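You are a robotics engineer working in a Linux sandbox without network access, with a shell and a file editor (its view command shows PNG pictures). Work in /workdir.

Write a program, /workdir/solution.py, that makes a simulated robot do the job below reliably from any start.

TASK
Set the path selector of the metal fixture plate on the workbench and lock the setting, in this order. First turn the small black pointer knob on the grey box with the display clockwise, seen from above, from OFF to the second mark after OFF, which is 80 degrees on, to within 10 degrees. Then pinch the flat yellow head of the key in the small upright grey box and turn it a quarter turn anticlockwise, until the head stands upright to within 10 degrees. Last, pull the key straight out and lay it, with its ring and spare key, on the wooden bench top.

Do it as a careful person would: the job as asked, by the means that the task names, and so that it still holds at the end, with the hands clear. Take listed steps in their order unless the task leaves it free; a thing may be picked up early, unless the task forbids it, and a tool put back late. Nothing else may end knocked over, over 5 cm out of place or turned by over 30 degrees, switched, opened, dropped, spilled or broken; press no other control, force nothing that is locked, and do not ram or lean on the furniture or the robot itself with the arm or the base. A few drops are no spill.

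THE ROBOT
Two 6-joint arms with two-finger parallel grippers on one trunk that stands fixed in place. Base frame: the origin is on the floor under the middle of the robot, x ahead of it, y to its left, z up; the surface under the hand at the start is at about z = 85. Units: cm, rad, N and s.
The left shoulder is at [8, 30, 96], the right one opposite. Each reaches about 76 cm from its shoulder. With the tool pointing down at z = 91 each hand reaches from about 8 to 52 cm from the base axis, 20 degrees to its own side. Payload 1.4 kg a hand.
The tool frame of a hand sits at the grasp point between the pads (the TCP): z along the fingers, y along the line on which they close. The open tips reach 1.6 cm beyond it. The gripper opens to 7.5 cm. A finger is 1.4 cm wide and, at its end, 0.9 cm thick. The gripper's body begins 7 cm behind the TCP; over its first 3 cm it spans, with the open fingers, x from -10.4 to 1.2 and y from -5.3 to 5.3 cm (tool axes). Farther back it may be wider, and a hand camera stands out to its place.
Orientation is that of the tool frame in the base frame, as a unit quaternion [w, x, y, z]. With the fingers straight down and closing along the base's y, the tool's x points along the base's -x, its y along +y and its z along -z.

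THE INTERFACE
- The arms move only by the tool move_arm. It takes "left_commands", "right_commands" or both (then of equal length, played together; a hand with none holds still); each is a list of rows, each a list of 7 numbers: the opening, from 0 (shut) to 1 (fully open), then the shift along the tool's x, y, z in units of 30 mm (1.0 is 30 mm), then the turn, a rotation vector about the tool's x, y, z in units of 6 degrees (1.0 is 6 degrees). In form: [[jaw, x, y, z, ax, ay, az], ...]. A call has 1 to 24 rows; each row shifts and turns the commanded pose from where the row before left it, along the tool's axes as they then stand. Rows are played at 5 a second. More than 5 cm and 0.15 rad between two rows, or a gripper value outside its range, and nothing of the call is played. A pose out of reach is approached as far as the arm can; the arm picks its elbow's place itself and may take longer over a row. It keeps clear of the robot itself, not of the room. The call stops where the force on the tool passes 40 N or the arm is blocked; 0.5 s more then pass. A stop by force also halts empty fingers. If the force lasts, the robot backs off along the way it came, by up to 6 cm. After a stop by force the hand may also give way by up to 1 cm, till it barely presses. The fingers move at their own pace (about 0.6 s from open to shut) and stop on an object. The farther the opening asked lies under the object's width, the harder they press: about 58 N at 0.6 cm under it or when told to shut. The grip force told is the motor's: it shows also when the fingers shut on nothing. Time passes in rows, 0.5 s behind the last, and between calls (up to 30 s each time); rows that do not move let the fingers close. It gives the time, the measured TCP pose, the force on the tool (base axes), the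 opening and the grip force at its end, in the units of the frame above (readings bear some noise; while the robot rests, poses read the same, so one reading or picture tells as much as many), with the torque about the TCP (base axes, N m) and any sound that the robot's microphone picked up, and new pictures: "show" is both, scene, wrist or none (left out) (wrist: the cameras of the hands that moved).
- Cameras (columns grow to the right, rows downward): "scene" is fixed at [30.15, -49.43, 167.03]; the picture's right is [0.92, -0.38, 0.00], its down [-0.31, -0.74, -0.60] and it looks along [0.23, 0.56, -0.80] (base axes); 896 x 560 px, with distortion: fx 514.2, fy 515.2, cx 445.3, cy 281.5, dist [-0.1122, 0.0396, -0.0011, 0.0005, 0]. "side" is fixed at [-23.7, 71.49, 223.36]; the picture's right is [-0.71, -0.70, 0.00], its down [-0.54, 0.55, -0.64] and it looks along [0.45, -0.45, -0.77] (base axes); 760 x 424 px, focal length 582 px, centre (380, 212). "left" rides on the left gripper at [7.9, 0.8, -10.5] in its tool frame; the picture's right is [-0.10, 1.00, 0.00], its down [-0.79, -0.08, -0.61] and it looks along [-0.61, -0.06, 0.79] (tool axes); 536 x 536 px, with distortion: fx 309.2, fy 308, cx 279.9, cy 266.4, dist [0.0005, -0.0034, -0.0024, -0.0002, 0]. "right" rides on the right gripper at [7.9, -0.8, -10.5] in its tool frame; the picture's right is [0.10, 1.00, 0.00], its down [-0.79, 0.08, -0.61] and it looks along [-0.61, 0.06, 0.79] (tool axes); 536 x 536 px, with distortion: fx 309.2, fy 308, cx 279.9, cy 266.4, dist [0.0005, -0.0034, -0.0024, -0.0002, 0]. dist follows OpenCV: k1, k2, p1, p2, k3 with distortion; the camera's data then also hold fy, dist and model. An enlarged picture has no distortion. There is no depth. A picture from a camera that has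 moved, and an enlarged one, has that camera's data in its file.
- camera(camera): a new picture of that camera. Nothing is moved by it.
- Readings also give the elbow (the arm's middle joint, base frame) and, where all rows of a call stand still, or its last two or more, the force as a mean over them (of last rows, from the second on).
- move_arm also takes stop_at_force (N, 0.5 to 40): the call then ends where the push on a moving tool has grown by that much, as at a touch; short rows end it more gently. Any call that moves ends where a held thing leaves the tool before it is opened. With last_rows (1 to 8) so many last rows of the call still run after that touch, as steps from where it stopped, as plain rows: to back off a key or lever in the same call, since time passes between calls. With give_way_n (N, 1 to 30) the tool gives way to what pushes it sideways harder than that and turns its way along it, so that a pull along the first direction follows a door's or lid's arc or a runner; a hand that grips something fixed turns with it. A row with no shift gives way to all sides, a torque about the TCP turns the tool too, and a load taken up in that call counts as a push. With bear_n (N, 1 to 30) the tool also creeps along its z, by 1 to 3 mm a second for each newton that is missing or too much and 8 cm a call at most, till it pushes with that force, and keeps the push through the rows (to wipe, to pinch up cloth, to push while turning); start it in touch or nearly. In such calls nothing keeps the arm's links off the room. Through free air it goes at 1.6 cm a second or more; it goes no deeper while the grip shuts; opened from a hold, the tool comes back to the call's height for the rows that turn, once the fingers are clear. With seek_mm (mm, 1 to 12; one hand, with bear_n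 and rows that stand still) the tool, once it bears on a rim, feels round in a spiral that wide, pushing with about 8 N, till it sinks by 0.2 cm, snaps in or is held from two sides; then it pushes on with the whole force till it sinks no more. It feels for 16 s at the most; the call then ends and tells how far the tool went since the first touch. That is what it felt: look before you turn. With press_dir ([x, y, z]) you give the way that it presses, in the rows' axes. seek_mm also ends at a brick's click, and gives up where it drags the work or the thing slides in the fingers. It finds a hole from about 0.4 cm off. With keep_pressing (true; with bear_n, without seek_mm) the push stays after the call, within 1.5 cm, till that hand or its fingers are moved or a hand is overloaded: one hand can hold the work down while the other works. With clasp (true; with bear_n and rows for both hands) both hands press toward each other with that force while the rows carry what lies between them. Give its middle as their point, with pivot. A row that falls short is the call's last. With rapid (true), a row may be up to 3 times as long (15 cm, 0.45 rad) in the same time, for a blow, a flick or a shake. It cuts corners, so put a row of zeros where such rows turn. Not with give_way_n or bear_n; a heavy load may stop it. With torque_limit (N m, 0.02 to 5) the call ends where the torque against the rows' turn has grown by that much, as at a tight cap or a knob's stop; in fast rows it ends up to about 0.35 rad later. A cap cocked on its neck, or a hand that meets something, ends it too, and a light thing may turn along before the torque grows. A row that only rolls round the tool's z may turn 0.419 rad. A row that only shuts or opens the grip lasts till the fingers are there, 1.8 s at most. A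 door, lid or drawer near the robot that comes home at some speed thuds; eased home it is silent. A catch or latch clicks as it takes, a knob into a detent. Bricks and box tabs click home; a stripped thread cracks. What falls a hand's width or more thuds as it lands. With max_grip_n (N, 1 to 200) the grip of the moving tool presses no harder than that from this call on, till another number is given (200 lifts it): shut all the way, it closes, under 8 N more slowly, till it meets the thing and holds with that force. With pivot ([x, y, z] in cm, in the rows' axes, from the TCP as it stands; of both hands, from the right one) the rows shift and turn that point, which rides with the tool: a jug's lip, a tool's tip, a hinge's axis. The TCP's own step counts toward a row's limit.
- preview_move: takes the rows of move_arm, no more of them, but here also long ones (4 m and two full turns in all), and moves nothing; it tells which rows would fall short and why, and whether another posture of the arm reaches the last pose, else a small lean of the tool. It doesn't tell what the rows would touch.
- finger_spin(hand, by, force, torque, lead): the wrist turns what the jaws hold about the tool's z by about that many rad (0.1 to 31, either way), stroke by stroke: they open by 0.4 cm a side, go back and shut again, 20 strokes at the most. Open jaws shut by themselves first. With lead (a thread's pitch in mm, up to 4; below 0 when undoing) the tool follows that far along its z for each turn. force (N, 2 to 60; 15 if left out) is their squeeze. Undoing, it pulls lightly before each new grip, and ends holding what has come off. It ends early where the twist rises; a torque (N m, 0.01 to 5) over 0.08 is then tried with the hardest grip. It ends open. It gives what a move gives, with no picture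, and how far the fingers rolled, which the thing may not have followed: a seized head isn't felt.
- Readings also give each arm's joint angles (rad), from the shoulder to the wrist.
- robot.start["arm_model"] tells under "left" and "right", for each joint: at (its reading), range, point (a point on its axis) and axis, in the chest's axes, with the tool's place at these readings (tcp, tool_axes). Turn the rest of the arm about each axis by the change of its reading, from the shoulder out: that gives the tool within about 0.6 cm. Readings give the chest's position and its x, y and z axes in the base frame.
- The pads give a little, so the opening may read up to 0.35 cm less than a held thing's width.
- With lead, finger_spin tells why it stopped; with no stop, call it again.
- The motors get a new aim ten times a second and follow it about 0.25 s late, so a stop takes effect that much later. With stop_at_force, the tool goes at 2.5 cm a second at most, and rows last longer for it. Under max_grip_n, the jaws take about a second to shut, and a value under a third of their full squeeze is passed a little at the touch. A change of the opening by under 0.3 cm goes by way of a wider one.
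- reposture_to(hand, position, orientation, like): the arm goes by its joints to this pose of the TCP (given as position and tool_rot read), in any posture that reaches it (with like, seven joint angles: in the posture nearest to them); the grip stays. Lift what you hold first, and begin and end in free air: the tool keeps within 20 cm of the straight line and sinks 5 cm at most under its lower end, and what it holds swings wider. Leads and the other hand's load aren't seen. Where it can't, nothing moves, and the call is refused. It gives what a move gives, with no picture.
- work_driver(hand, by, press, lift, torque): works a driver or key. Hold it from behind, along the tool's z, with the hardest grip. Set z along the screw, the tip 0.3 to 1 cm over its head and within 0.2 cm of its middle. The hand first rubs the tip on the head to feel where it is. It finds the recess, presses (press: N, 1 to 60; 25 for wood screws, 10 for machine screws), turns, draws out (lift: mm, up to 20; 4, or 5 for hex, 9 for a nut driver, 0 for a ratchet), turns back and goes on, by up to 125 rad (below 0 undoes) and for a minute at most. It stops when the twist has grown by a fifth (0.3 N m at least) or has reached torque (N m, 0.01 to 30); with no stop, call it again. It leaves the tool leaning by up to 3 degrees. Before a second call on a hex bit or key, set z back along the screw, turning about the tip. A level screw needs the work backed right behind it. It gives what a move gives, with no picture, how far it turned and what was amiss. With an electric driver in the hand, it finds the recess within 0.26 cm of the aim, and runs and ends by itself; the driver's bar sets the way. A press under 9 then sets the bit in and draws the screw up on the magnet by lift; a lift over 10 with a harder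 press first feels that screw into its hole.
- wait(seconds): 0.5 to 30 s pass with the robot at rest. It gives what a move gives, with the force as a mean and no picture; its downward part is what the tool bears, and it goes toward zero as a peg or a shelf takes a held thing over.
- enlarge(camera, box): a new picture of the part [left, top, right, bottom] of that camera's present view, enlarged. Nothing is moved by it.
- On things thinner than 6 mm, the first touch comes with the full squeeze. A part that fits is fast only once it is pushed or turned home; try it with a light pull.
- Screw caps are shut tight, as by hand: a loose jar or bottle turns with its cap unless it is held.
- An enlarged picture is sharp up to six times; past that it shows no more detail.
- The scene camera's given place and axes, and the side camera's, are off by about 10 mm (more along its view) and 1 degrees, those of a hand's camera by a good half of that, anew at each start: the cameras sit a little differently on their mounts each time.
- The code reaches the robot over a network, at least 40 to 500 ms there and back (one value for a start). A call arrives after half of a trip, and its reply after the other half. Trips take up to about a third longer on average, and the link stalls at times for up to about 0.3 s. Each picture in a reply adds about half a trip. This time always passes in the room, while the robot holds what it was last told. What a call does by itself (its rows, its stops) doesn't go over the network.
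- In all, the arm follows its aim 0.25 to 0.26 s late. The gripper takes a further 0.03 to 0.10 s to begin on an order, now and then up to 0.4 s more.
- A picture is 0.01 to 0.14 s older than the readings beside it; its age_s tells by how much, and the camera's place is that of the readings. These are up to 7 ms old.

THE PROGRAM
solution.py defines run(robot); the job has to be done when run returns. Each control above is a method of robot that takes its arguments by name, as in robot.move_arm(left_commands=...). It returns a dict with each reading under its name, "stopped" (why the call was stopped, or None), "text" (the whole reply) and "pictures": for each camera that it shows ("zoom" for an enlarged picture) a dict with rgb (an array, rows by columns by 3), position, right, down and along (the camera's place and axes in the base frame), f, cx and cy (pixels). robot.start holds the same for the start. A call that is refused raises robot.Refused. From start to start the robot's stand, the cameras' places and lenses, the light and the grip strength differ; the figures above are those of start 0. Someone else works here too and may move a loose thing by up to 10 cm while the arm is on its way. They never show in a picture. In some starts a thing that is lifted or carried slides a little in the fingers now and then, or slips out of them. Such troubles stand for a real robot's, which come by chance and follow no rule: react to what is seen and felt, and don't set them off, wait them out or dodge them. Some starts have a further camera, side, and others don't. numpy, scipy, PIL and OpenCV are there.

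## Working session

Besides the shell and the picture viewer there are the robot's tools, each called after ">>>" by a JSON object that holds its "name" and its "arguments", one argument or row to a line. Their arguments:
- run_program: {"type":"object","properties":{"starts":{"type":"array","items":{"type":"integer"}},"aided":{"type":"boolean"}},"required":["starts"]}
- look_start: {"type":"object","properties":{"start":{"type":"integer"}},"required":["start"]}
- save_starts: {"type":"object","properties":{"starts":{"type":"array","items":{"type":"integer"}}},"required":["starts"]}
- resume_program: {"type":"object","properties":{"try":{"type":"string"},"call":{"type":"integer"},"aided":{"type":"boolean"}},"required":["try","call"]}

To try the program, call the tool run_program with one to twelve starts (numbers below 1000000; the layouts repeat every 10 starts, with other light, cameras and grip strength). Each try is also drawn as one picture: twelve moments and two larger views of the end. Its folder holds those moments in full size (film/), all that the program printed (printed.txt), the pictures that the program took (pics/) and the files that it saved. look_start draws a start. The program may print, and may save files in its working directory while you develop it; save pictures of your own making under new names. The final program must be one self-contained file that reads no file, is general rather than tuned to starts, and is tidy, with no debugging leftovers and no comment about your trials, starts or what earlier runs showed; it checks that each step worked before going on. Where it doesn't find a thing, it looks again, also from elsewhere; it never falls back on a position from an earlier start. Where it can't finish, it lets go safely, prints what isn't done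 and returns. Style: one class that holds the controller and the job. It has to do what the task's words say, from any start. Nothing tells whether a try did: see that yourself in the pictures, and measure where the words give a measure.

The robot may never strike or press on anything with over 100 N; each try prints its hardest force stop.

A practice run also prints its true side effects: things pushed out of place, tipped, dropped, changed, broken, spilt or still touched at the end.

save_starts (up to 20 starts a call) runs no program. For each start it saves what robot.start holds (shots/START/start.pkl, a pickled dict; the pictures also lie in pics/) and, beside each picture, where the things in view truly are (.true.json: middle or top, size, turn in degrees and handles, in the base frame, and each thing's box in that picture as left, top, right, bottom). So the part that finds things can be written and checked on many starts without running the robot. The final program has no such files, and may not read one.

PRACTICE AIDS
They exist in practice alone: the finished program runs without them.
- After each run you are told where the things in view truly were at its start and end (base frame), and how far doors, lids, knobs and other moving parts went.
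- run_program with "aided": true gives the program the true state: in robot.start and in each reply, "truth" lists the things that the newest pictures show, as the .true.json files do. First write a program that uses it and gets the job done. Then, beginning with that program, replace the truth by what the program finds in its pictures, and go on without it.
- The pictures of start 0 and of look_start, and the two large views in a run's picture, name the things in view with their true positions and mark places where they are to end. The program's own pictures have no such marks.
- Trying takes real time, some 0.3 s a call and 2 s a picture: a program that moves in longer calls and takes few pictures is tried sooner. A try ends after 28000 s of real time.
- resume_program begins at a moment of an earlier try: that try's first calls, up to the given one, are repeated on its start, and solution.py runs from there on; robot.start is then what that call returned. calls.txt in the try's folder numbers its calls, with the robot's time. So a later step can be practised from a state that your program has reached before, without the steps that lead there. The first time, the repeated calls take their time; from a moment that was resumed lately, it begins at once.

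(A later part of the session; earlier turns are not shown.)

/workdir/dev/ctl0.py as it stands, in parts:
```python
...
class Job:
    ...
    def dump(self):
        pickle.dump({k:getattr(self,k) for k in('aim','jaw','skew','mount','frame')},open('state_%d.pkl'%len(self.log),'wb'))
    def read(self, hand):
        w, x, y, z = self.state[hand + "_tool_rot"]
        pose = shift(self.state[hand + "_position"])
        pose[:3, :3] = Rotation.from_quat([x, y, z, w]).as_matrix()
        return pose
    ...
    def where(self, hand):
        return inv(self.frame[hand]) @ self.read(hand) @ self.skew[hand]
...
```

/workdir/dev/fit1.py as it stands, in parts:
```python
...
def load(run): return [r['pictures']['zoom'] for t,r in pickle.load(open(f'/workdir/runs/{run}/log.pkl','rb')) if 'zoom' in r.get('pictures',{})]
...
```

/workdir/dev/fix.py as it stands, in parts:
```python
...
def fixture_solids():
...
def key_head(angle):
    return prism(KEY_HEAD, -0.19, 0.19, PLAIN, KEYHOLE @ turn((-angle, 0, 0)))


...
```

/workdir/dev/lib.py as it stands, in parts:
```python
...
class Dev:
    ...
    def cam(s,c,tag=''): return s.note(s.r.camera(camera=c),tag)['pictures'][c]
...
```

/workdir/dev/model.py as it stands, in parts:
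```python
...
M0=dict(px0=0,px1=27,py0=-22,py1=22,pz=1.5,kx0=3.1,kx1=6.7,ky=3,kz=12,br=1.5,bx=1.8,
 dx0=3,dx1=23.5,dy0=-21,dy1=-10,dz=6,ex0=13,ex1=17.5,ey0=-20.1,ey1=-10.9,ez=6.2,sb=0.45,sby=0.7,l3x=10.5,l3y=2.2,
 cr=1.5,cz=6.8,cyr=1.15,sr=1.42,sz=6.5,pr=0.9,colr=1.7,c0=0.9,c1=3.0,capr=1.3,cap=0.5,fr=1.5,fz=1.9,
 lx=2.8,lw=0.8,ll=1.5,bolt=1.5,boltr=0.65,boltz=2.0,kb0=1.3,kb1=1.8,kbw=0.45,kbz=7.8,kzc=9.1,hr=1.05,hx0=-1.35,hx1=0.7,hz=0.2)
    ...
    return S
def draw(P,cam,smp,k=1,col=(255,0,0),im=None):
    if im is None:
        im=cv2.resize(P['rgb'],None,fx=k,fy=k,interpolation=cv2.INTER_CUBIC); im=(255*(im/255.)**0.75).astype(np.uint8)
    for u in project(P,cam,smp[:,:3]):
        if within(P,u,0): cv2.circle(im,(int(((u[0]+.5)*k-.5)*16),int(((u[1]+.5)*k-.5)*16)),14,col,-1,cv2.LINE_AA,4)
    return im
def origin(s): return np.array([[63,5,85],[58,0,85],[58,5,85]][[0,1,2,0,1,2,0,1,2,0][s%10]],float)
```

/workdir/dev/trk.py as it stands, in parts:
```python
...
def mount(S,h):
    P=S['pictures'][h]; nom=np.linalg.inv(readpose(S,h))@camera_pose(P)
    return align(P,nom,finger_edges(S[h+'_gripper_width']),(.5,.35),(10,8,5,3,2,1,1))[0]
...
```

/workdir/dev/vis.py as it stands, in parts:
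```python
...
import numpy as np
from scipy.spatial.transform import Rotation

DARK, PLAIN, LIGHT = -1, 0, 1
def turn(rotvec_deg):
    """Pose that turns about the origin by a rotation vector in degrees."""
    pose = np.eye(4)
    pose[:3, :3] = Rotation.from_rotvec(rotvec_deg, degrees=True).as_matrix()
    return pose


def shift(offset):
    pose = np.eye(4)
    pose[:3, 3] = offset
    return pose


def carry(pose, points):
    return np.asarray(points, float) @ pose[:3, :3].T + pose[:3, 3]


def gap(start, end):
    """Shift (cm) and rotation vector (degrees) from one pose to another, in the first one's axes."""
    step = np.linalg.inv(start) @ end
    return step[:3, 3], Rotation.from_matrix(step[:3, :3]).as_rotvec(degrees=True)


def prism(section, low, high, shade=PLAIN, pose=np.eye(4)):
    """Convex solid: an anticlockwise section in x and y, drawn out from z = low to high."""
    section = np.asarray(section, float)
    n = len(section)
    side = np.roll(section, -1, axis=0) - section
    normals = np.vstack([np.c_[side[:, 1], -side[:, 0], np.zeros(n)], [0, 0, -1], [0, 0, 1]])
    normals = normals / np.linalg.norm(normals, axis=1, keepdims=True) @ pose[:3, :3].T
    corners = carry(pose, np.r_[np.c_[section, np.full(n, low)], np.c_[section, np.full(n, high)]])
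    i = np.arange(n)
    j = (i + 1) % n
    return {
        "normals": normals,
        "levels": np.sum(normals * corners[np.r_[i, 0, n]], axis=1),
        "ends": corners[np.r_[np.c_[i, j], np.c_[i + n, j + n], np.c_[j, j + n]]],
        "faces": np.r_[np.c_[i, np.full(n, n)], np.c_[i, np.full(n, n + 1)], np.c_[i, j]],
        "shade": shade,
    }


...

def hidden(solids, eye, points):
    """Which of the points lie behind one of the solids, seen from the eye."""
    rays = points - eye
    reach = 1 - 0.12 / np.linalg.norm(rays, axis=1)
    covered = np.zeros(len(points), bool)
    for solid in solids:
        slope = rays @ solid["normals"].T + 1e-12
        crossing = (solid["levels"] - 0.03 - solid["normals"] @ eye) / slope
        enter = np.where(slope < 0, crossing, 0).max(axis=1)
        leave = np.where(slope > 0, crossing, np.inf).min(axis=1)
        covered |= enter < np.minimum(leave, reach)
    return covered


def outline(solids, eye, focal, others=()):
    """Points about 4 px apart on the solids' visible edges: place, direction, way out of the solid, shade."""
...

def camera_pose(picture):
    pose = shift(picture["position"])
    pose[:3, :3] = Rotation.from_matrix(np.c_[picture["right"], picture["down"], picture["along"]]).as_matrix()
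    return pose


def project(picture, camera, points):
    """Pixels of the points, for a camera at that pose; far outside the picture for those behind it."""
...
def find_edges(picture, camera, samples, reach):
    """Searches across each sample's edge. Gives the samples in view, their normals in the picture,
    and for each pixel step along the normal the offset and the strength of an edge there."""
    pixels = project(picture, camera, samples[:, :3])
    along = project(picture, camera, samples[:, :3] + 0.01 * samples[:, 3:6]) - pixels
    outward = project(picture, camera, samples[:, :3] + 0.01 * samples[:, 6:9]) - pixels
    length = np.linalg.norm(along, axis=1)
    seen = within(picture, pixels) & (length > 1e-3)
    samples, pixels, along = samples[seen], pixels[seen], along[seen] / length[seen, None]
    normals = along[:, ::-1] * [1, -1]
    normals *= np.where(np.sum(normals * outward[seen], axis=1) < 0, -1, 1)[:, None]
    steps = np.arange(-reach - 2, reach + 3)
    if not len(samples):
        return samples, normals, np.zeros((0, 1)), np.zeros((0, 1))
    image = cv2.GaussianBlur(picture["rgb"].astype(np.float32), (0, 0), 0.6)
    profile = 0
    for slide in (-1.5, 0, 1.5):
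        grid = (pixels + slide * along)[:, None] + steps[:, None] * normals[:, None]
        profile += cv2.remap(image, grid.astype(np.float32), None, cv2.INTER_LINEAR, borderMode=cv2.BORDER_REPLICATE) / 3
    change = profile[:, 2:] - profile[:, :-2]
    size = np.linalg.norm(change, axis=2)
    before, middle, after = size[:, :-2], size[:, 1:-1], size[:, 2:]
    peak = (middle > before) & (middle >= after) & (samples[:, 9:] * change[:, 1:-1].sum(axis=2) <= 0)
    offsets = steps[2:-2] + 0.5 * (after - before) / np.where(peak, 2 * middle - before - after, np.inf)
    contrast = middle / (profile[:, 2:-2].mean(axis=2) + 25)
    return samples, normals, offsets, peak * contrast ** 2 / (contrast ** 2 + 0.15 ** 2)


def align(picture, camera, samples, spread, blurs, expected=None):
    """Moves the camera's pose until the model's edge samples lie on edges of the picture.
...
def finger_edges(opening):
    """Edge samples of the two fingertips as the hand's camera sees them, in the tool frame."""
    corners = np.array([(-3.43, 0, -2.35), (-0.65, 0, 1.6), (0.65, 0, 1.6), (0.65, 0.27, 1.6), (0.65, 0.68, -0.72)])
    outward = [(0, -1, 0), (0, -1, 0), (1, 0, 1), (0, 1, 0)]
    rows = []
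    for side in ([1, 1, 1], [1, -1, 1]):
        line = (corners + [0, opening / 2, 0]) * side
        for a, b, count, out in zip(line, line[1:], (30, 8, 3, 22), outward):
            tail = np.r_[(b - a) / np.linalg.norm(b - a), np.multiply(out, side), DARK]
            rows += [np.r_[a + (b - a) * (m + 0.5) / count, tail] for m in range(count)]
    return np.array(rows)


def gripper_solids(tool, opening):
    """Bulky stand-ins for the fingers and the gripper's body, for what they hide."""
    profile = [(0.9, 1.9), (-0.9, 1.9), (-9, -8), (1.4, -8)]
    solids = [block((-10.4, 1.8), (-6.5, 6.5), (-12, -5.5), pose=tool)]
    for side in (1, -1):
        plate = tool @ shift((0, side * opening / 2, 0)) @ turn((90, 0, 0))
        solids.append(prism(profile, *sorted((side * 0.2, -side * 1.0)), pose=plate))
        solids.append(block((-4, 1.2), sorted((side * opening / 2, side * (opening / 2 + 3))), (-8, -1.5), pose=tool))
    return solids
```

View /tmp/m.png

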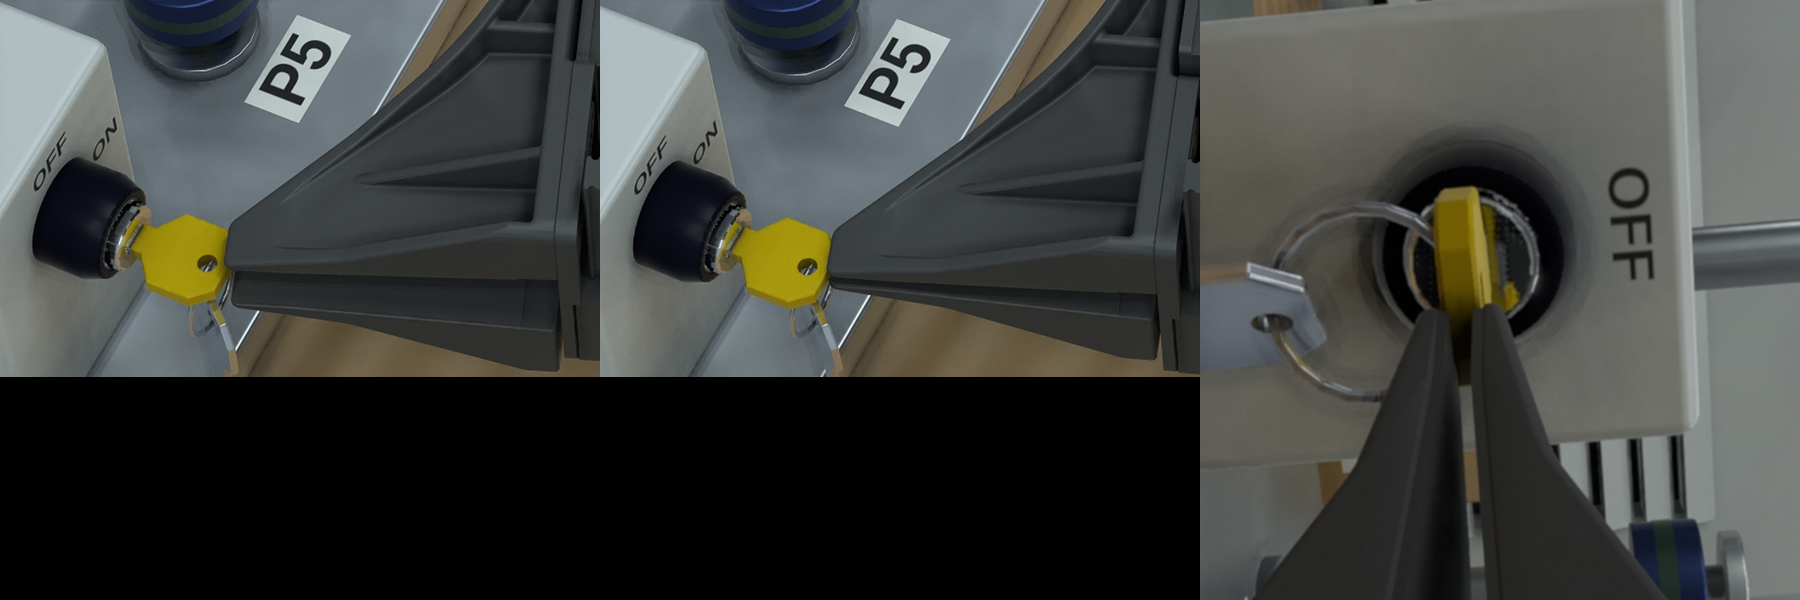

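```bash
cd /workdir/dev
cat > chk.py <<'EOF'
import sys,pickle
exec(open('vis.py').read()); exec(open('fix.py').read())
from model import draw,origin
from trk import mount,readpose
inv=np.linalg.inv
run=sys.argv[1]; s=int(run.split('start')[1]); h=sys.argv[2]
L=pickle.load(open(f'../runs/{run}/log.pkl','rb'))
S0=pickle.load(open(f'../shots/{s}/start.pkl','rb')); M=mount(S0,h); S=fixture_solids()
P=S0['pictures']['scene']; cam=shift(-origin(s))@camera_pose(P); smp=outline(S,cam[:3,3],P['f'])
sc,q=max((align(P,cam@turn((a,b,0)),smp,(1,1),(5,3,2,1),cam) for a in(-1,0,1) for b in(-1,0,1)),key=lambda r:r[1])
ims=[]; ims2=[]
for n,kw,r,a in L:
    if n=='move_arm': w=r[h+'_gripper_width']
    if 'cam' in r:
        T=r['cam']@inv(M); Ph=r['pictures'][h]
        c,q=align(Ph,M,finger_edges(w),(.05,.01),(2,1,1)); d=[gap(M,c)[0]]
        for half in(slice(0,63),slice(63,126)):
            sn,nn,off,st=find_edges(Ph,M,finger_edges(w)[half],4); o=off[np.arange(len(off)),st.argmax(1)]; d.append(np.array([np.median(o[:30]),np.median(o[38:41]),np.median(o[41:])]))
        print(w,q,*d)
    if n=='enlarge' and kw['camera']=='scene':
        Z=r['pictures']['zoom']; SS=S+([key_head(0)] if h=='left' else [])
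        smp=outline(SS,sc[:3,3],Z['f'],gripper_solids(T,w)); c,q=align(Z,sc,smp,(.02,.3),(6,4,2,1.5))
        im=draw(Z,c,smp[::2]); F=finger_edges(w); F[:,:3]=carry(T,F[:,:3]); ims.append(draw(Z,c,F,1,(0,255,0),im)[130:480,150:750])
cv2.imwrite('/tmp/m.png',np.hstack([ims[int(i)] for i in sys.argv[3:]])[...,::-1])
EOF
python3 chk.py 006_start13 left 0 2 4
```

```text
7.47 0.9841269841269841 [-0. -0.  0.] [-0.18  0.1  -0.37] [ 0.06 -0.04  0.06]
1.47 0.7380952380952381 [ 0.03 -0.    0.  ] [-0.6   0.08 -0.6 ] [-0.5   0.06  0.65]
1.47 0.7857142857142857 [0.02 0.   0.  ] [-0.66  0.21 -0.36] [-0.77  0.07  0.71]
1.47 0.8492063492063492 [ 0.02 -0.    0.01] [-0.56  0.1  -0.58] [-0.7  -0.39  0.5 ]
1.47 0.7857142857142857 [0.02 0.01 0.  ] [-0.4   1.47 -0.56] [-0.56 -4.    0.83]
1.47 0.7380952380952381 [0.02 0.01 0.  ] [-0.5   0.06 -0.56] [-0.51 -4.    0.93]
1.47 0.6825396825396826 [0.02 0.   0.  ] [-0.51 -0.18 -0.74] [-0.52 -4.    0.82]
1.47 0.6825396825396826 [ 0.03 -0.01 -0.  ] [-0.35 -0.21 -1.03] [-0.59 -1.01  0.69]
0.27 0.6984126984126984 [0.06 0.01 0.  ] [ 2.43  0.43 -0.26] [-1.38  0.55  1.07]
```

View /tmp/m.png

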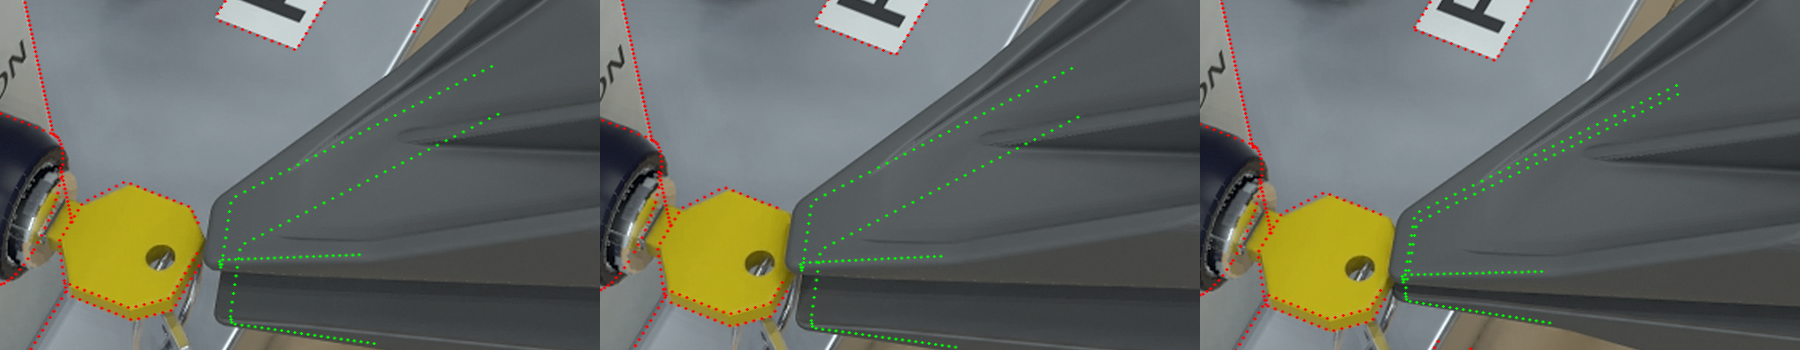

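```bash
cd /workdir/dev; cp vis.py vis_old.py; python3 - <<'EOF'
s=open('vis.py').read()
a=s.index('def prism('); b=s.index('def hidden(')
s=s[:a]+'''def solid(points, shade=PLAIN, pose=np.eye(4)):
    """The convex solid round some points, with its faces' planes and the two faces at each edge."""
    points = carry(pose, points)
    hull = ConvexHull(points)
    face, corner = np.nonzero(hull.neighbors > np.arange(len(hull.neighbors))[:, None])
    planes = hull.equations[np.c_[face, hull.neighbors[face, corner]]]
    ends = hull.simplices[face[:, None], (corner[:, None] + [1, 2]) % 3]
    bent = np.sum(planes[:, 0, :3] * planes[:, 1, :3], axis=1) < 0.9999
    return {"planes": np.unique(hull.equations.round(6), axis=0), "sides": planes[bent],
            "points": points, "ends": ends[bent], "shade": shade}


def block(xs, ys, zs, shade=PLAIN, pose=np.eye(4), fillet=0.0):
    arc = np.radians([0, 30, 60, 90])
    octant = np.array([(np.cos(a) * np.cos(b), np.sin(a) * np.cos(b), np.sin(b)) for a in arc for b in arc])
    points = [(xs[i], ys[j], zs[k]) + fillet * (octant - 1) * (2 * np.array([i, j, k]) - 1) for i, j, k in np.ndindex(2, 2, 2)]
    return solid(np.concatenate(points), shade, pose)


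def drum(middle, profile, shade=PLAIN, pose=np.eye(4)):
    """Round solid about an axis along z; the profile lists (z, radius)."""
    angles = np.arange(24) * np.pi / 12
    return solid([(middle[0] + r * np.cos(a), middle[1] + r * np.sin(a), z) for z, r in profile for a in angles], shade, pose)


def hidden(solids, eye, points):
    """Which of the points lie behind one of the solids, seen from the eye."""
    rays = points - eye
    reach = 1 - 0.12 / np.linalg.norm(rays, axis=1)
    covered = np.zeros(len(points), bool)
    for body in solids:
        slope = rays @ body["planes"][:, :3].T + 1e-12
        crossing = -(body["planes"] @ np.r_[eye, 1] + 0.03) / slope
        enter = np.where(slope < 0, crossing, 0).max(axis=1)
        leave = np.where(slope > 0, crossing, np.inf).min(axis=1)
        covered |= enter < np.minimum(leave, reach)
    return covered


def outline(solids, eye, focal, others=(), ids=False):
    """Samples about 4 px apart on the solids' visible edges: place, direction, way out of the solid, shade."""
    rows = []
    for si, body in enumerate(solids):
        facing = body["sides"] @ np.r_[eye, 1] > 0
        normals = body["sides"][..., :3]
        rim = facing[:, 0] != facing[:, 1]
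        crease = facing.all(axis=1) & (np.sum(normals[:, 0] * normals[:, 1], axis=1) < 0.5)
        for k in np.flatnonzero(rim | (crease & (body["shade"] == PLAIN))):
            a, b = body["points"][body["ends"][k]]
            length = np.linalg.norm(b - a)
            count = int(length * focal / max(np.linalg.norm((a + b) / 2 - eye), 10) / 4 + (k * 0.618) % 1)
            tail = np.r_[(b - a) / length, normals[k].sum(axis=0), body["shade"]]
            rows += [np.r_[a + (b - a) * (m + 0.5) / count, tail, [si, *body["ends"][k], (m + .5) / count] if ids else []] for m in range(count)]
    rows = np.reshape(rows, (-1, 14 if ids else 10))
    return rows[~hidden([*solids, *others], eye, rows[:, :3])]


'''+s[s.index('def camera_pose('):]
s=s.replace("from scipy.spatial.transform","from scipy.spatial import ConvexHull\nfrom scipy.spatial.transform")
s=s.replace("samples[:, 9:] *","samples[:, 9:10] *")
s=s.replace("line = (corners + [0, opening / 2, 0]) * side","line = (corners + [0, opening / 2, 0]) * side")
s=s.replace("[(-3.43, 0, -2.35), (-0.65, 0, 1.6), (0.65, 0, 1.6), (0.65, 0.27, 1.6), (0.65, 0.68, -0.72)]","[(-3.46, 0.03, -2.38), (-0.66, 0.03, 1.6), (0.66, 0.03, 1.6), (0.66, 0.3, 1.6), (0.66, 0.71, -0.74)]")
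s=s[:s.index('def gripper_solids')]+'''def gripper_solids(tool, opening):
    """Slightly bulky stand-ins for the fingers and the gripper's body, for what they hide."""
    finger = [(x, y, 1.9) for x in (-0.9, 0.9) for y in (-0.2, 0.6)] + [(x, y, -6) for x in (-7, 1.2) for y in (-0.2, 3.2)]
    fingers = [solid(np.add(finger, (0, opening / 2, 0)) * (1, side, 1), pose=tool) for side in (1, -1)]
    return [*fingers, block((-10.4, 1.8), (-6.5, 6.5), (-12, -5.5), pose=tool)]
'''
open('vis.py','w').write(s)
s=open('model.py').read()
a=s.index('M0='); b=s.index('def draw(')
s=s[:a]+'''M0=dict(px0=0.05,px1=26.9,py=21.9,pz=1.6,kx0=3.1,kx1=6.7,ky=3.15,kz=12.1,kf=0.25,br=1.4,br2=1.2,bx2=2.1,bx=1.5,
 dx0=3.05,dx1=23.9,dy0=-20.95,dy1=-10.05,dz=6.1,df=0.35,ex0=13.09,ex1=17.13,ey0=-20.13,ey1=-10.88,ez=6.35,sb=0.52,sby=.33,
 cr=1.48,cr2=1.4,cz=6.87,cyr=1.09,sr=1.38,sr2=1.33,sz=6.72,pr=0.89,colr=1.8,colr2=1.65,c0=1.0,c1=2.9,capr=1.39,cap=0.48,fr=1.58,fz=2.11,
 lx=2.9,lw=0.8,ll=1.5,l3y=2.42,kb=1.6,kbw=0.45,kbf=.15,kbz=8.0,kzc=9.1,hr=1.05,hx0=-1.4,hz=0.2)
POSTS=[(6.5,16,7.5),(20.5,15,17.5),(10.5,6,11.5),(22,2,22.5),(5.5,-4,6.5),(17.5,-6,14.5)]
def solids(m,hd=60):
    g=type('g',(),m)
    S=[block((g.px0,g.px1),(-g.py,g.py),(0,g.pz)),block((g.kx0,g.kx1),(6-g.ky,6+g.ky),(g.pz,g.kz),fillet=g.kf),
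       drum((0,0),[(g.bx,g.br2),(g.bx2,g.br),(g.kx0,g.br)],DARK,shift((0,6,g.kzc))@turn((0,90,0))),
       block((g.dx0,g.dx1),(g.dy0,g.dy1),(g.pz,g.dz),fillet=g.df),block((g.ex0,g.ex1),(g.ey0,g.ey1),(g.dz,g.ez),DARK),
       block((g.ex0+g.sb,g.ex1-g.sb),(g.ey0+g.sby,g.ey1-g.sby),(g.ez,g.ez+.01),LIGHT),
       drum((6,-18.8),[(g.dz,g.cr),(g.cz,g.cr2)],DARK),drum((6,-18.8),[(g.cz,g.cyr),(7,g.cyr)],LIGHT),drum((7.5,-13.5),[(g.dz,g.sr),(g.sz,g.sr2)],DARK),
       block((-g.kb,g.kb),(-g.kbw,g.kbw),(g.sz,g.kbz),DARK,shift((7.5,-13.5,0))@turn((0,0,hd)),g.kbf),
       solid([(x,y*s,z) for x,y in[(g.hx0,.6),(-.9,g.hr),(.28,g.hr),(.72,.4)] for s in(1,-1) for z in(-g.hz,g.hz)],PLAIN,shift((0,6,g.kzc)))]
    for x,y,z in POSTS:
        S+=[drum((x,y),[(g.fz,g.pr),(z-g.c1,g.pr)]),drum((x,y),[(z-g.c1,g.colr),(z-g.c0-.2,g.colr),(z-g.c0,g.colr2)],DARK),drum((x,y),[(z-g.cap,g.capr),(z,g.capr)]),drum((x,y),[(g.pz,g.fr),(g.fz,g.fr)]),
            block((-g.lw,g.lw),(-g.ll,g.ll),(g.pz,g.pz+.01),LIGHT,shift((10.5,g.l3y,0) if z==11.5 else (x-g.lx,y,0)))]
    return S
'''+s[b:]
open('model.py','w').write(s)
EOF
cat > ba.py <<'EOF'
from model import *
import pickle,json
from trk import mount,readpose
np.set_printoptions(precision=2,suppress=True,linewidth=170)
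def pts(S,ids):
    E=np.concatenate([s['points'] for s in S]); off=np.r_[0,np.cumsum([len(s['points']) for s in S])][ids[:,0].astype(int)]
    a=E[off+ids[:,1].astype(int)]; b=E[off+ids[:,2].astype(int)]
    return a+(b-a)*ids[:,3:]
def bundle(m,groups,blurs):
    keys=list(m); m0=dict(m)
    for bl in blurs:
        S=solids(m); Sd=[solids({**m,k:m[k]+1e-3}) for k in keys]; nk=len(keys)
        H=np.zeros((nk+6*len(groups),)*2); b=np.zeros(len(H)); sh=[]
        for gi,(cam,pics,hand) in enumerate(groups):
            for P in pics:
                rows=outline(S,cam[:3,3],P['f'],gripper_solids(cam@np.linalg.inv(hand[0]),hand[1]) if hand else (),True)
                mm=P['f']/np.median(np.linalg.norm(rows[:,:3]-cam[:3,3],axis=1))/10
                blur=max(1,bl*mm)
                seen,n,off,st=find_edges(P,cam,rows,int(3*blur)+1)
                u=project(P,cam,seen[:,:3])
                J=np.array([np.sum((project(P,cam,pts(s,seen[:,10:]))-u)*n,1) for s in Sd]+[np.sum((project(P,cam@shift(d[:3])@turn(d[3:]),seen[:,:3])-u)*n,1) for d in 1e-3*np.eye(6)]).T/1e-3
                pull=st*np.exp(-.5*(off/blur)**2); tot=pull.sum(1); w=tot/(tot+.2)/(1+.3*mm)**2; t=(pull*off).sum(1)/(tot+1e-9)
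                ix=np.r_[np.arange(nk),nk+6*gi+np.arange(6)]
                H[np.ix_(ix,ix)]+=(J.T*w)@J; b[ix]+=(J.T*w)@t
                if hand: sh.append(np.mean(np.any((st>.3)&(np.abs(off)<1.2),1)))
        H+=np.diag(np.r_[np.full(nk,30.),np.full(6*len(groups),1.)]); b[:nk]+=30*np.array([m0[k]-m[k] for k in keys])
        x=np.linalg.solve(H,b)*1.5
        m={**m,**{k:m[k]+x[i] for i,k in enumerate(keys)}}
        for gi,g in enumerate(groups): d=x[nk+6*gi:][:6]; g[0]=g[0]@shift(d[:3])@turn(d[3:])
    print(np.array(sh))
    return m
if __name__=='__main__':
    groups=[g[:2]+[None] for g in pickle.load(open('groups.pkl','rb'))][:11]; old=[]
    for run,s,h,pick in(('005_start3',3,'right',(0,1,2,3)),('006_start13',13,'left',(0,1,2,3,4))):
        M=mount(pickle.load(open(f'../shots/{s}/start.pkl','rb')),h); k=0
        for n,kw,r,a in pickle.load(open(f'../runs/{run}/log.pkl','rb')):
            if n=='move_arm': w=r[h+'_gripper_width']
            if 'cam' in r:
                if k in pick: groups.append([r['cam'],[r['pictures'][h]],(M,w)]); old.append(r['cam'])
                k+=1
    m=bundle(M0,groups,(1.5,1.5,1,1,1,.7,.7,.7,.5,.5,.5,.5))
    print({k:round(float(v),2) for k,v in m.items()}); json.dump(m,open('m2.json','w'))
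    for o,g in zip(old,groups[11:]): print((g[0]@np.linalg.inv(g[2][0]))[:3,3]-(o@np.linalg.inv(g[2][0]))[:3,3])
EOF
time python3 ba.py
```

```text
[0.85 0.83 0.72 0.65 0.8  0.8  0.81 0.78 0.78]
{'px0': 0.09, 'px1': 26.86, 'py': 21.88, 'pz': 1.65, 'kx0': 3.12, 'kx1': 6.7, 'ky': 3.21, 'kz': 12.15, 'kf': 0.32, 'br': 1.32, 'br2': 1.13, 'bx2': 1.95, 'bx': 1.39, 'dx0': 3.0, 'dx1': 24.0, 'dy0': -20.99, 'dy1': -10.02, 'dz': 6.16, 'df': 0.54, 'ex0': 13.03, 'ex1': 17.16, 'ey0': -20.15, 'ey1': -10.86, 'ez': 6.35, 'sb': 0.56, 'sby': 0.35, 'cr': 1.51, 'cr2': 1.4, 'cz': 6.9, 'cyr': 1.1, 'sr': 1.39, 'sr2': 1.38, 'sz': 6.68, 'pr': 0.89, 'colr': 1.78, 'colr2': 0.83, 'c0': 0.94, 'c1': 2.87, 'capr': 1.39, 'cap': 0.48, 'fr': 1.59, 'fz': 2.11, 'lx': 2.89, 'lw': 0.81, 'll': 1.5, 'l3y': 2.42, 'kb': 1.67, 'kbw': 0.44, 'kbf': 0.31, 'kbz': 8.03, 'kzc': 9.14, 'hr': 1.02, 'hx0': -1.39, 'hz': 0.18}
[-0.06 -0.03  0.01]
[-0.03 -0.01 -0.01]
[ 0.01 -0.    0.06]
[0.15 0.22 0.07]
[0.02 0.02 0.02]
[-0.02  0.02  0.04]
[-0.06  0.02  0.07]
[ 0.04  0.05 -0.  ]
[ 0.1   0.03 -0.05]
real	4m9.075s
user	6m3.005s
sys	0m5.558s
```

```bash
cd /workdir; ls -la dev; cat dev/vis.py
```

```text
total 68060
drwxr-xr-x 2 agent agent     4096 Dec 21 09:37 .
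drwxr-xr-x 7 agent agent     4096 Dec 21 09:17 ..
-rw-r--r-- 1 agent agent     2712 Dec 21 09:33 ba.py
-rw-r--r-- 1 agent agent     1483 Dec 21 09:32 chk.py
-rw-r--r-- 1 agent agent     5917 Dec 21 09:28 ctl0.py
-rw-r--r-- 1 agent agent     1319 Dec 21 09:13 e1.py
-rw-r--r-- 1 agent agent      433 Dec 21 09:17 e2.py
-rw-r--r-- 1 agent agent     1346 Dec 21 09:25 e3.py
-rw-r--r-- 1 agent agent     1037 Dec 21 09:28 e4.py
-rw-r--r-- 1 agent agent     2453 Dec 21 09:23 fing.py
-rw-r--r-- 1 agent agent     1015 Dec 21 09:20 fit1.py
-rw-r--r-- 1 agent agent     2050 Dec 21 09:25 fix.py
-rw-r--r-- 1 agent agent      623 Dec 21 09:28 fric.py
-rw-r--r-- 1 agent agent 42323032 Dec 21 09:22 groups.pkl
-rw-r--r-- 1 agent agent     2085 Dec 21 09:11 kin.py
-rw-r--r-- 1 agent agent     3350 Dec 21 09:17 lib.py
-rw-r--r-- 1 agent agent     1409 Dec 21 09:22 m1.json
-rw-r--r-- 1 agent agent     1418 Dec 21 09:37 m2.json
-rw-r--r-- 1 agent agent     2968 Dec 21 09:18 meas.py
-rw-r--r-- 1 agent agent     2249 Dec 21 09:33 model.py
-rw-r--r-- 1 agent agent      428 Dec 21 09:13 mont.py
-rw-r--r-- 1 agent agent      462 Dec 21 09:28 show.py
-rw-r--r-- 1 agent agent     1567 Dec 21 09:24 trk.py
-rw-r--r-- 1 agent agent 27250128 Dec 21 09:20 views.pkl
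-rw-r--r-- 1 agent agent     9541 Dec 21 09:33 vis.py
-rw-r--r-- 1 agent agent     9449 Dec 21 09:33 vis_old.py
import cv2
import numpy as np
from scipy.spatial import ConvexHull
from scipy.spatial.transform import Rotation

DARK, PLAIN, LIGHT = -1, 0, 1


def turn(rotvec_deg):
    """Pose that turns about the origin by a rotation vector in degrees."""
    pose = np.eye(4)
    pose[:3, :3] = Rotation.from_rotvec(rotvec_deg, degrees=True).as_matrix()
    return pose


def shift(offset):
    pose = np.eye(4)
    pose[:3, 3] = offset
    return pose


def carry(pose, points):
    return np.asarray(points, float) @ pose[:3, :3].T + pose[:3, 3]


def gap(start, end):
    """Shift (cm) and rotation vector (degrees) from one pose to another, in the first one's axes."""
    step = np.linalg.inv(start) @ end
    return step[:3, 3], Rotation.from_matrix(step[:3, :3]).as_rotvec(degrees=True)


def solid(points, shade=PLAIN, pose=np.eye(4)):
    """The convex solid round some points, with its faces' planes and the two faces at each edge."""
    points = carry(pose, points)
    hull = ConvexHull(points)
    face, corner = np.nonzero(hull.neighbors > np.arange(len(hull.neighbors))[:, None])
    planes = hull.equations[np.c_[face, hull.neighbors[face, corner]]]
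    ends = hull.simplices[face[:, None], (corner[:, None] + [1, 2]) % 3]
    bent = np.sum(planes[:, 0, :3] * planes[:, 1, :3], axis=1) < 0.9999
    return {"planes": np.unique(hull.equations.round(6), axis=0), "sides": planes[bent],
            "points": points, "ends": ends[bent], "shade": shade}


def block(xs, ys, zs, shade=PLAIN, pose=np.eye(4), fillet=0.0):
    arc = np.radians([0, 30, 60, 90])
    octant = np.array([(np.cos(a) * np.cos(b), np.sin(a) * np.cos(b), np.sin(b)) for a in arc for b in arc])
    points = [(xs[i], ys[j], zs[k]) + fillet * (octant - 1) * (2 * np.array([i, j, k]) - 1) for i, j, k in np.ndindex(2, 2, 2)]
    return solid(np.concatenate(points), shade, pose)


def drum(middle, profile, shade=PLAIN, pose=np.eye(4)):
    """Round solid about an axis along z; the profile lists (z, radius)."""
    angles = np.arange(24) * np.pi / 12
    return solid([(middle[0] + r * np.cos(a), middle[1] + r * np.sin(a), z) for z, r in profile for a in angles], shade, pose)


def hidden(solids, eye, points):
    """Which of the points lie behind one of the solids, seen from the eye."""
    rays = points - eye
    reach = 1 - 0.12 / np.linalg.norm(rays, axis=1)
    covered = np.zeros(len(points), bool)
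    for body in solids:
        slope = rays @ body["planes"][:, :3].T + 1e-12
        crossing = -(body["planes"] @ np.r_[eye, 1] + 0.03) / slope
        enter = np.where(slope < 0, crossing, 0).max(axis=1)
        leave = np.where(slope > 0, crossing, np.inf).min(axis=1)
        covered |= enter < np.minimum(leave, reach)
    return covered


def outline(solids, eye, focal, others=(), ids=False):
    """Samples about 4 px apart on the solids' visible edges: place, direction, way out of the solid, shade."""
    rows = []
    for si, body in enumerate(solids):
        facing = body["sides"] @ np.r_[eye, 1] > 0
        normals = body["sides"][..., :3]
        rim = facing[:, 0] != facing[:, 1]
        crease = facing.all(axis=1) & (np.sum(normals[:, 0] * normals[:, 1], axis=1) < 0.5)
        for k in np.flatnonzero(rim | (crease & (body["shade"] == PLAIN))):
            a, b = body["points"][body["ends"][k]]
            length = np.linalg.norm(b - a)
            count = int(length * focal / max(np.linalg.norm((a + b) / 2 - eye), 10) / 4 + (k * 0.618) % 1)
            tail = np.r_[(b - a) / length, normals[k].sum(axis=0), body["shade"]]
            rows += [np.r_[a + (b - a) * (m + 0.5) / count, tail, [si, *body["ends"][k], (m + .5) / count] if ids else []] for m in range(count)]
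    rows = np.reshape(rows, (-1, 14 if ids else 10))
    return rows[~hidden([*solids, *others], eye, rows[:, :3])]


def camera_pose(picture):
    pose = shift(picture["position"])
    pose[:3, :3] = Rotation.from_matrix(np.c_[picture["right"], picture["down"], picture["along"]]).as_matrix()
    return pose


def project(picture, camera, points):
    """Pixels of the points, for a camera at that pose; far outside the picture for those behind it."""
    local = (np.asarray(points, float) - camera[:3, 3]) @ camera[:3, :3]
    ahead = local[..., 2] > np.maximum(0.5, np.hypot(local[..., 0], local[..., 1]) / 1.5)
    depth = np.where(ahead, local[..., 2], 1e9)
    x, y = local[..., 0] / depth, local[..., 1] / depth
    k1, k2, p1, p2, k3 = picture.get("dist", np.zeros(5))
    r2 = x * x + y * y
    radial = 1 + r2 * (k1 + r2 * (k2 + r2 * k3))
    u = (x * radial + 2 * p1 * x * y + p2 * (r2 + 2 * x * x)) * picture["f"] + picture["cx"]
    v = (y * radial + 2 * p2 * x * y + p1 * (r2 + 2 * y * y)) * picture.get("fy", picture["f"]) + picture["cy"]
    return np.where(ahead[..., None], np.stack([u, v], axis=-1), -1e4)


def within(picture, pixels, margin=3):
    size = np.array(picture["rgb"].shape[1::-1])
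    return np.all((pixels >= margin) & (pixels < size - margin), axis=-1)


def find_edges(picture, camera, samples, reach):
    """Searches across each sample's edge. Gives the samples in view, their normals in the picture,
    and for each pixel step along the normal the offset and the strength of an edge there."""
    pixels = project(picture, camera, samples[:, :3])
    along = project(picture, camera, samples[:, :3] + 0.01 * samples[:, 3:6]) - pixels
    outward = project(picture, camera, samples[:, :3] + 0.01 * samples[:, 6:9]) - pixels
    length = np.linalg.norm(along, axis=1)
    seen = within(picture, pixels) & (length > 1e-3)
    samples, pixels, along = samples[seen], pixels[seen], along[seen] / length[seen, None]
    normals = along[:, ::-1] * [1, -1]
    normals *= np.where(np.sum(normals * outward[seen], axis=1) < 0, -1, 1)[:, None]
    steps = np.arange(-reach - 2, reach + 3)
    if not len(samples):
        return samples, normals, np.zeros((0, 1)), np.zeros((0, 1))
    image = cv2.GaussianBlur(picture["rgb"].astype(np.float32), (0, 0), 0.6)
    profile = 0
    for slide in (-1.5, 0, 1.5):
        grid = (pixels + slide * along)[:, None] + steps[:, None] * normals[:, None]
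        profile += cv2.remap(image, grid.astype(np.float32), None, cv2.INTER_LINEAR, borderMode=cv2.BORDER_REPLICATE) / 3
    change = profile[:, 2:] - profile[:, :-2]
    size = np.linalg.norm(change, axis=2)
    before, middle, after = size[:, :-2], size[:, 1:-1], size[:, 2:]
    peak = (middle > before) & (middle >= after) & (samples[:, 9:10] * change[:, 1:-1].sum(axis=2) <= 0)
    offsets = steps[2:-2] + 0.5 * (after - before) / np.where(peak, 2 * middle - before - after, np.inf)
    contrast = middle / (profile[:, 2:-2].mean(axis=2) + 25)
    return samples, normals, offsets, peak * contrast ** 2 / (contrast ** 2 + 0.15 ** 2)


def align(picture, camera, samples, spread, blurs, expected=None):
    """Moves the camera's pose until the model's edge samples lie on edges of the picture.
    spread (cm, degrees) says how far it is thought to be from the expected pose; blurs are the
    search widths in px, wide to narrow. Gives the pose and the share of samples that lie on an edge."""
    expected = camera if expected is None else expected
    trust = np.diag(np.repeat(spread, 3) ** -2.0)
    share = 0.0
    for blur in blurs:
        seen, normals, offsets, strength = find_edges(picture, camera, samples, int(3 * blur) + 1)
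        if len(seen) < 20:
            return camera, 0.0
        pixels = project(picture, camera, seen[:, :3])
        nudged = [camera @ shift(d[:3]) @ turn(d[3:]) for d in 1e-3 * np.eye(6)]
        slopes = np.array([np.sum((project(picture, c, seen[:, :3]) - pixels) * normals, axis=1) for c in nudged]).T / 1e-3
        slopes[np.abs(slopes).max(axis=1) > 1e5] = 0
        home = np.concatenate(gap(camera, expected))
        step = np.zeros(6)
        for _ in range(6):
            pull = strength * np.exp(-0.5 * ((offsets - (slopes @ step)[:, None]) / blur) ** 2)
            total = pull.sum(axis=1)
            weighted = slopes.T * (total / (total + 0.2) / (2 + blur) ** 2)
            wanted = np.sum(pull * offsets, axis=1) / (total + 1e-9)
            step = np.linalg.solve(weighted @ slopes + trust, weighted @ wanted + trust @ home)
        camera = camera @ shift(step[:3]) @ turn(step[3:])
        share = np.mean(np.any((strength > 0.3) & (np.abs(offsets - (slopes @ step)[:, None]) < 1.2), axis=1))
    return camera, share


def finger_edges(opening):
    """Edge samples of the two fingertips as the hand's camera sees them, in the tool frame."""
    corners = np.array([(-3.46, 0.03, -2.38), (-0.66, 0.03, 1.6), (0.66, 0.03, 1.6), (0.66, 0.3, 1.6), (0.66, 0.71, -0.74)])
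    outward = [(0, -1, 0), (0, -1, 0), (1, 0, 1), (0, 1, 0)]
    rows = []
    for side in ([1, 1, 1], [1, -1, 1]):
        line = (corners + [0, opening / 2, 0]) * side
        for a, b, count, out in zip(line, line[1:], (30, 8, 3, 22), outward):
            tail = np.r_[(b - a) / np.linalg.norm(b - a), np.multiply(out, side), DARK]
            rows += [np.r_[a + (b - a) * (m + 0.5) / count, tail] for m in range(count)]
    return np.array(rows)


def gripper_solids(tool, opening):
    """Slightly bulky stand-ins for the fingers and the gripper's body, for what they hide."""
    finger = [(x, y, 1.9) for x in (-0.9, 0.9) for y in (-0.2, 0.6)] + [(x, y, -6) for x in (-7, 1.2) for y in (-0.2, 3.2)]
    fingers = [solid(np.add(finger, (0, opening / 2, 0)) * (1, side, 1), pose=tool) for side in (1, -1)]
    return [*fingers, block((-10.4, 1.8), (-6.5, 6.5), (-12, -5.5), pose=tool)]
```

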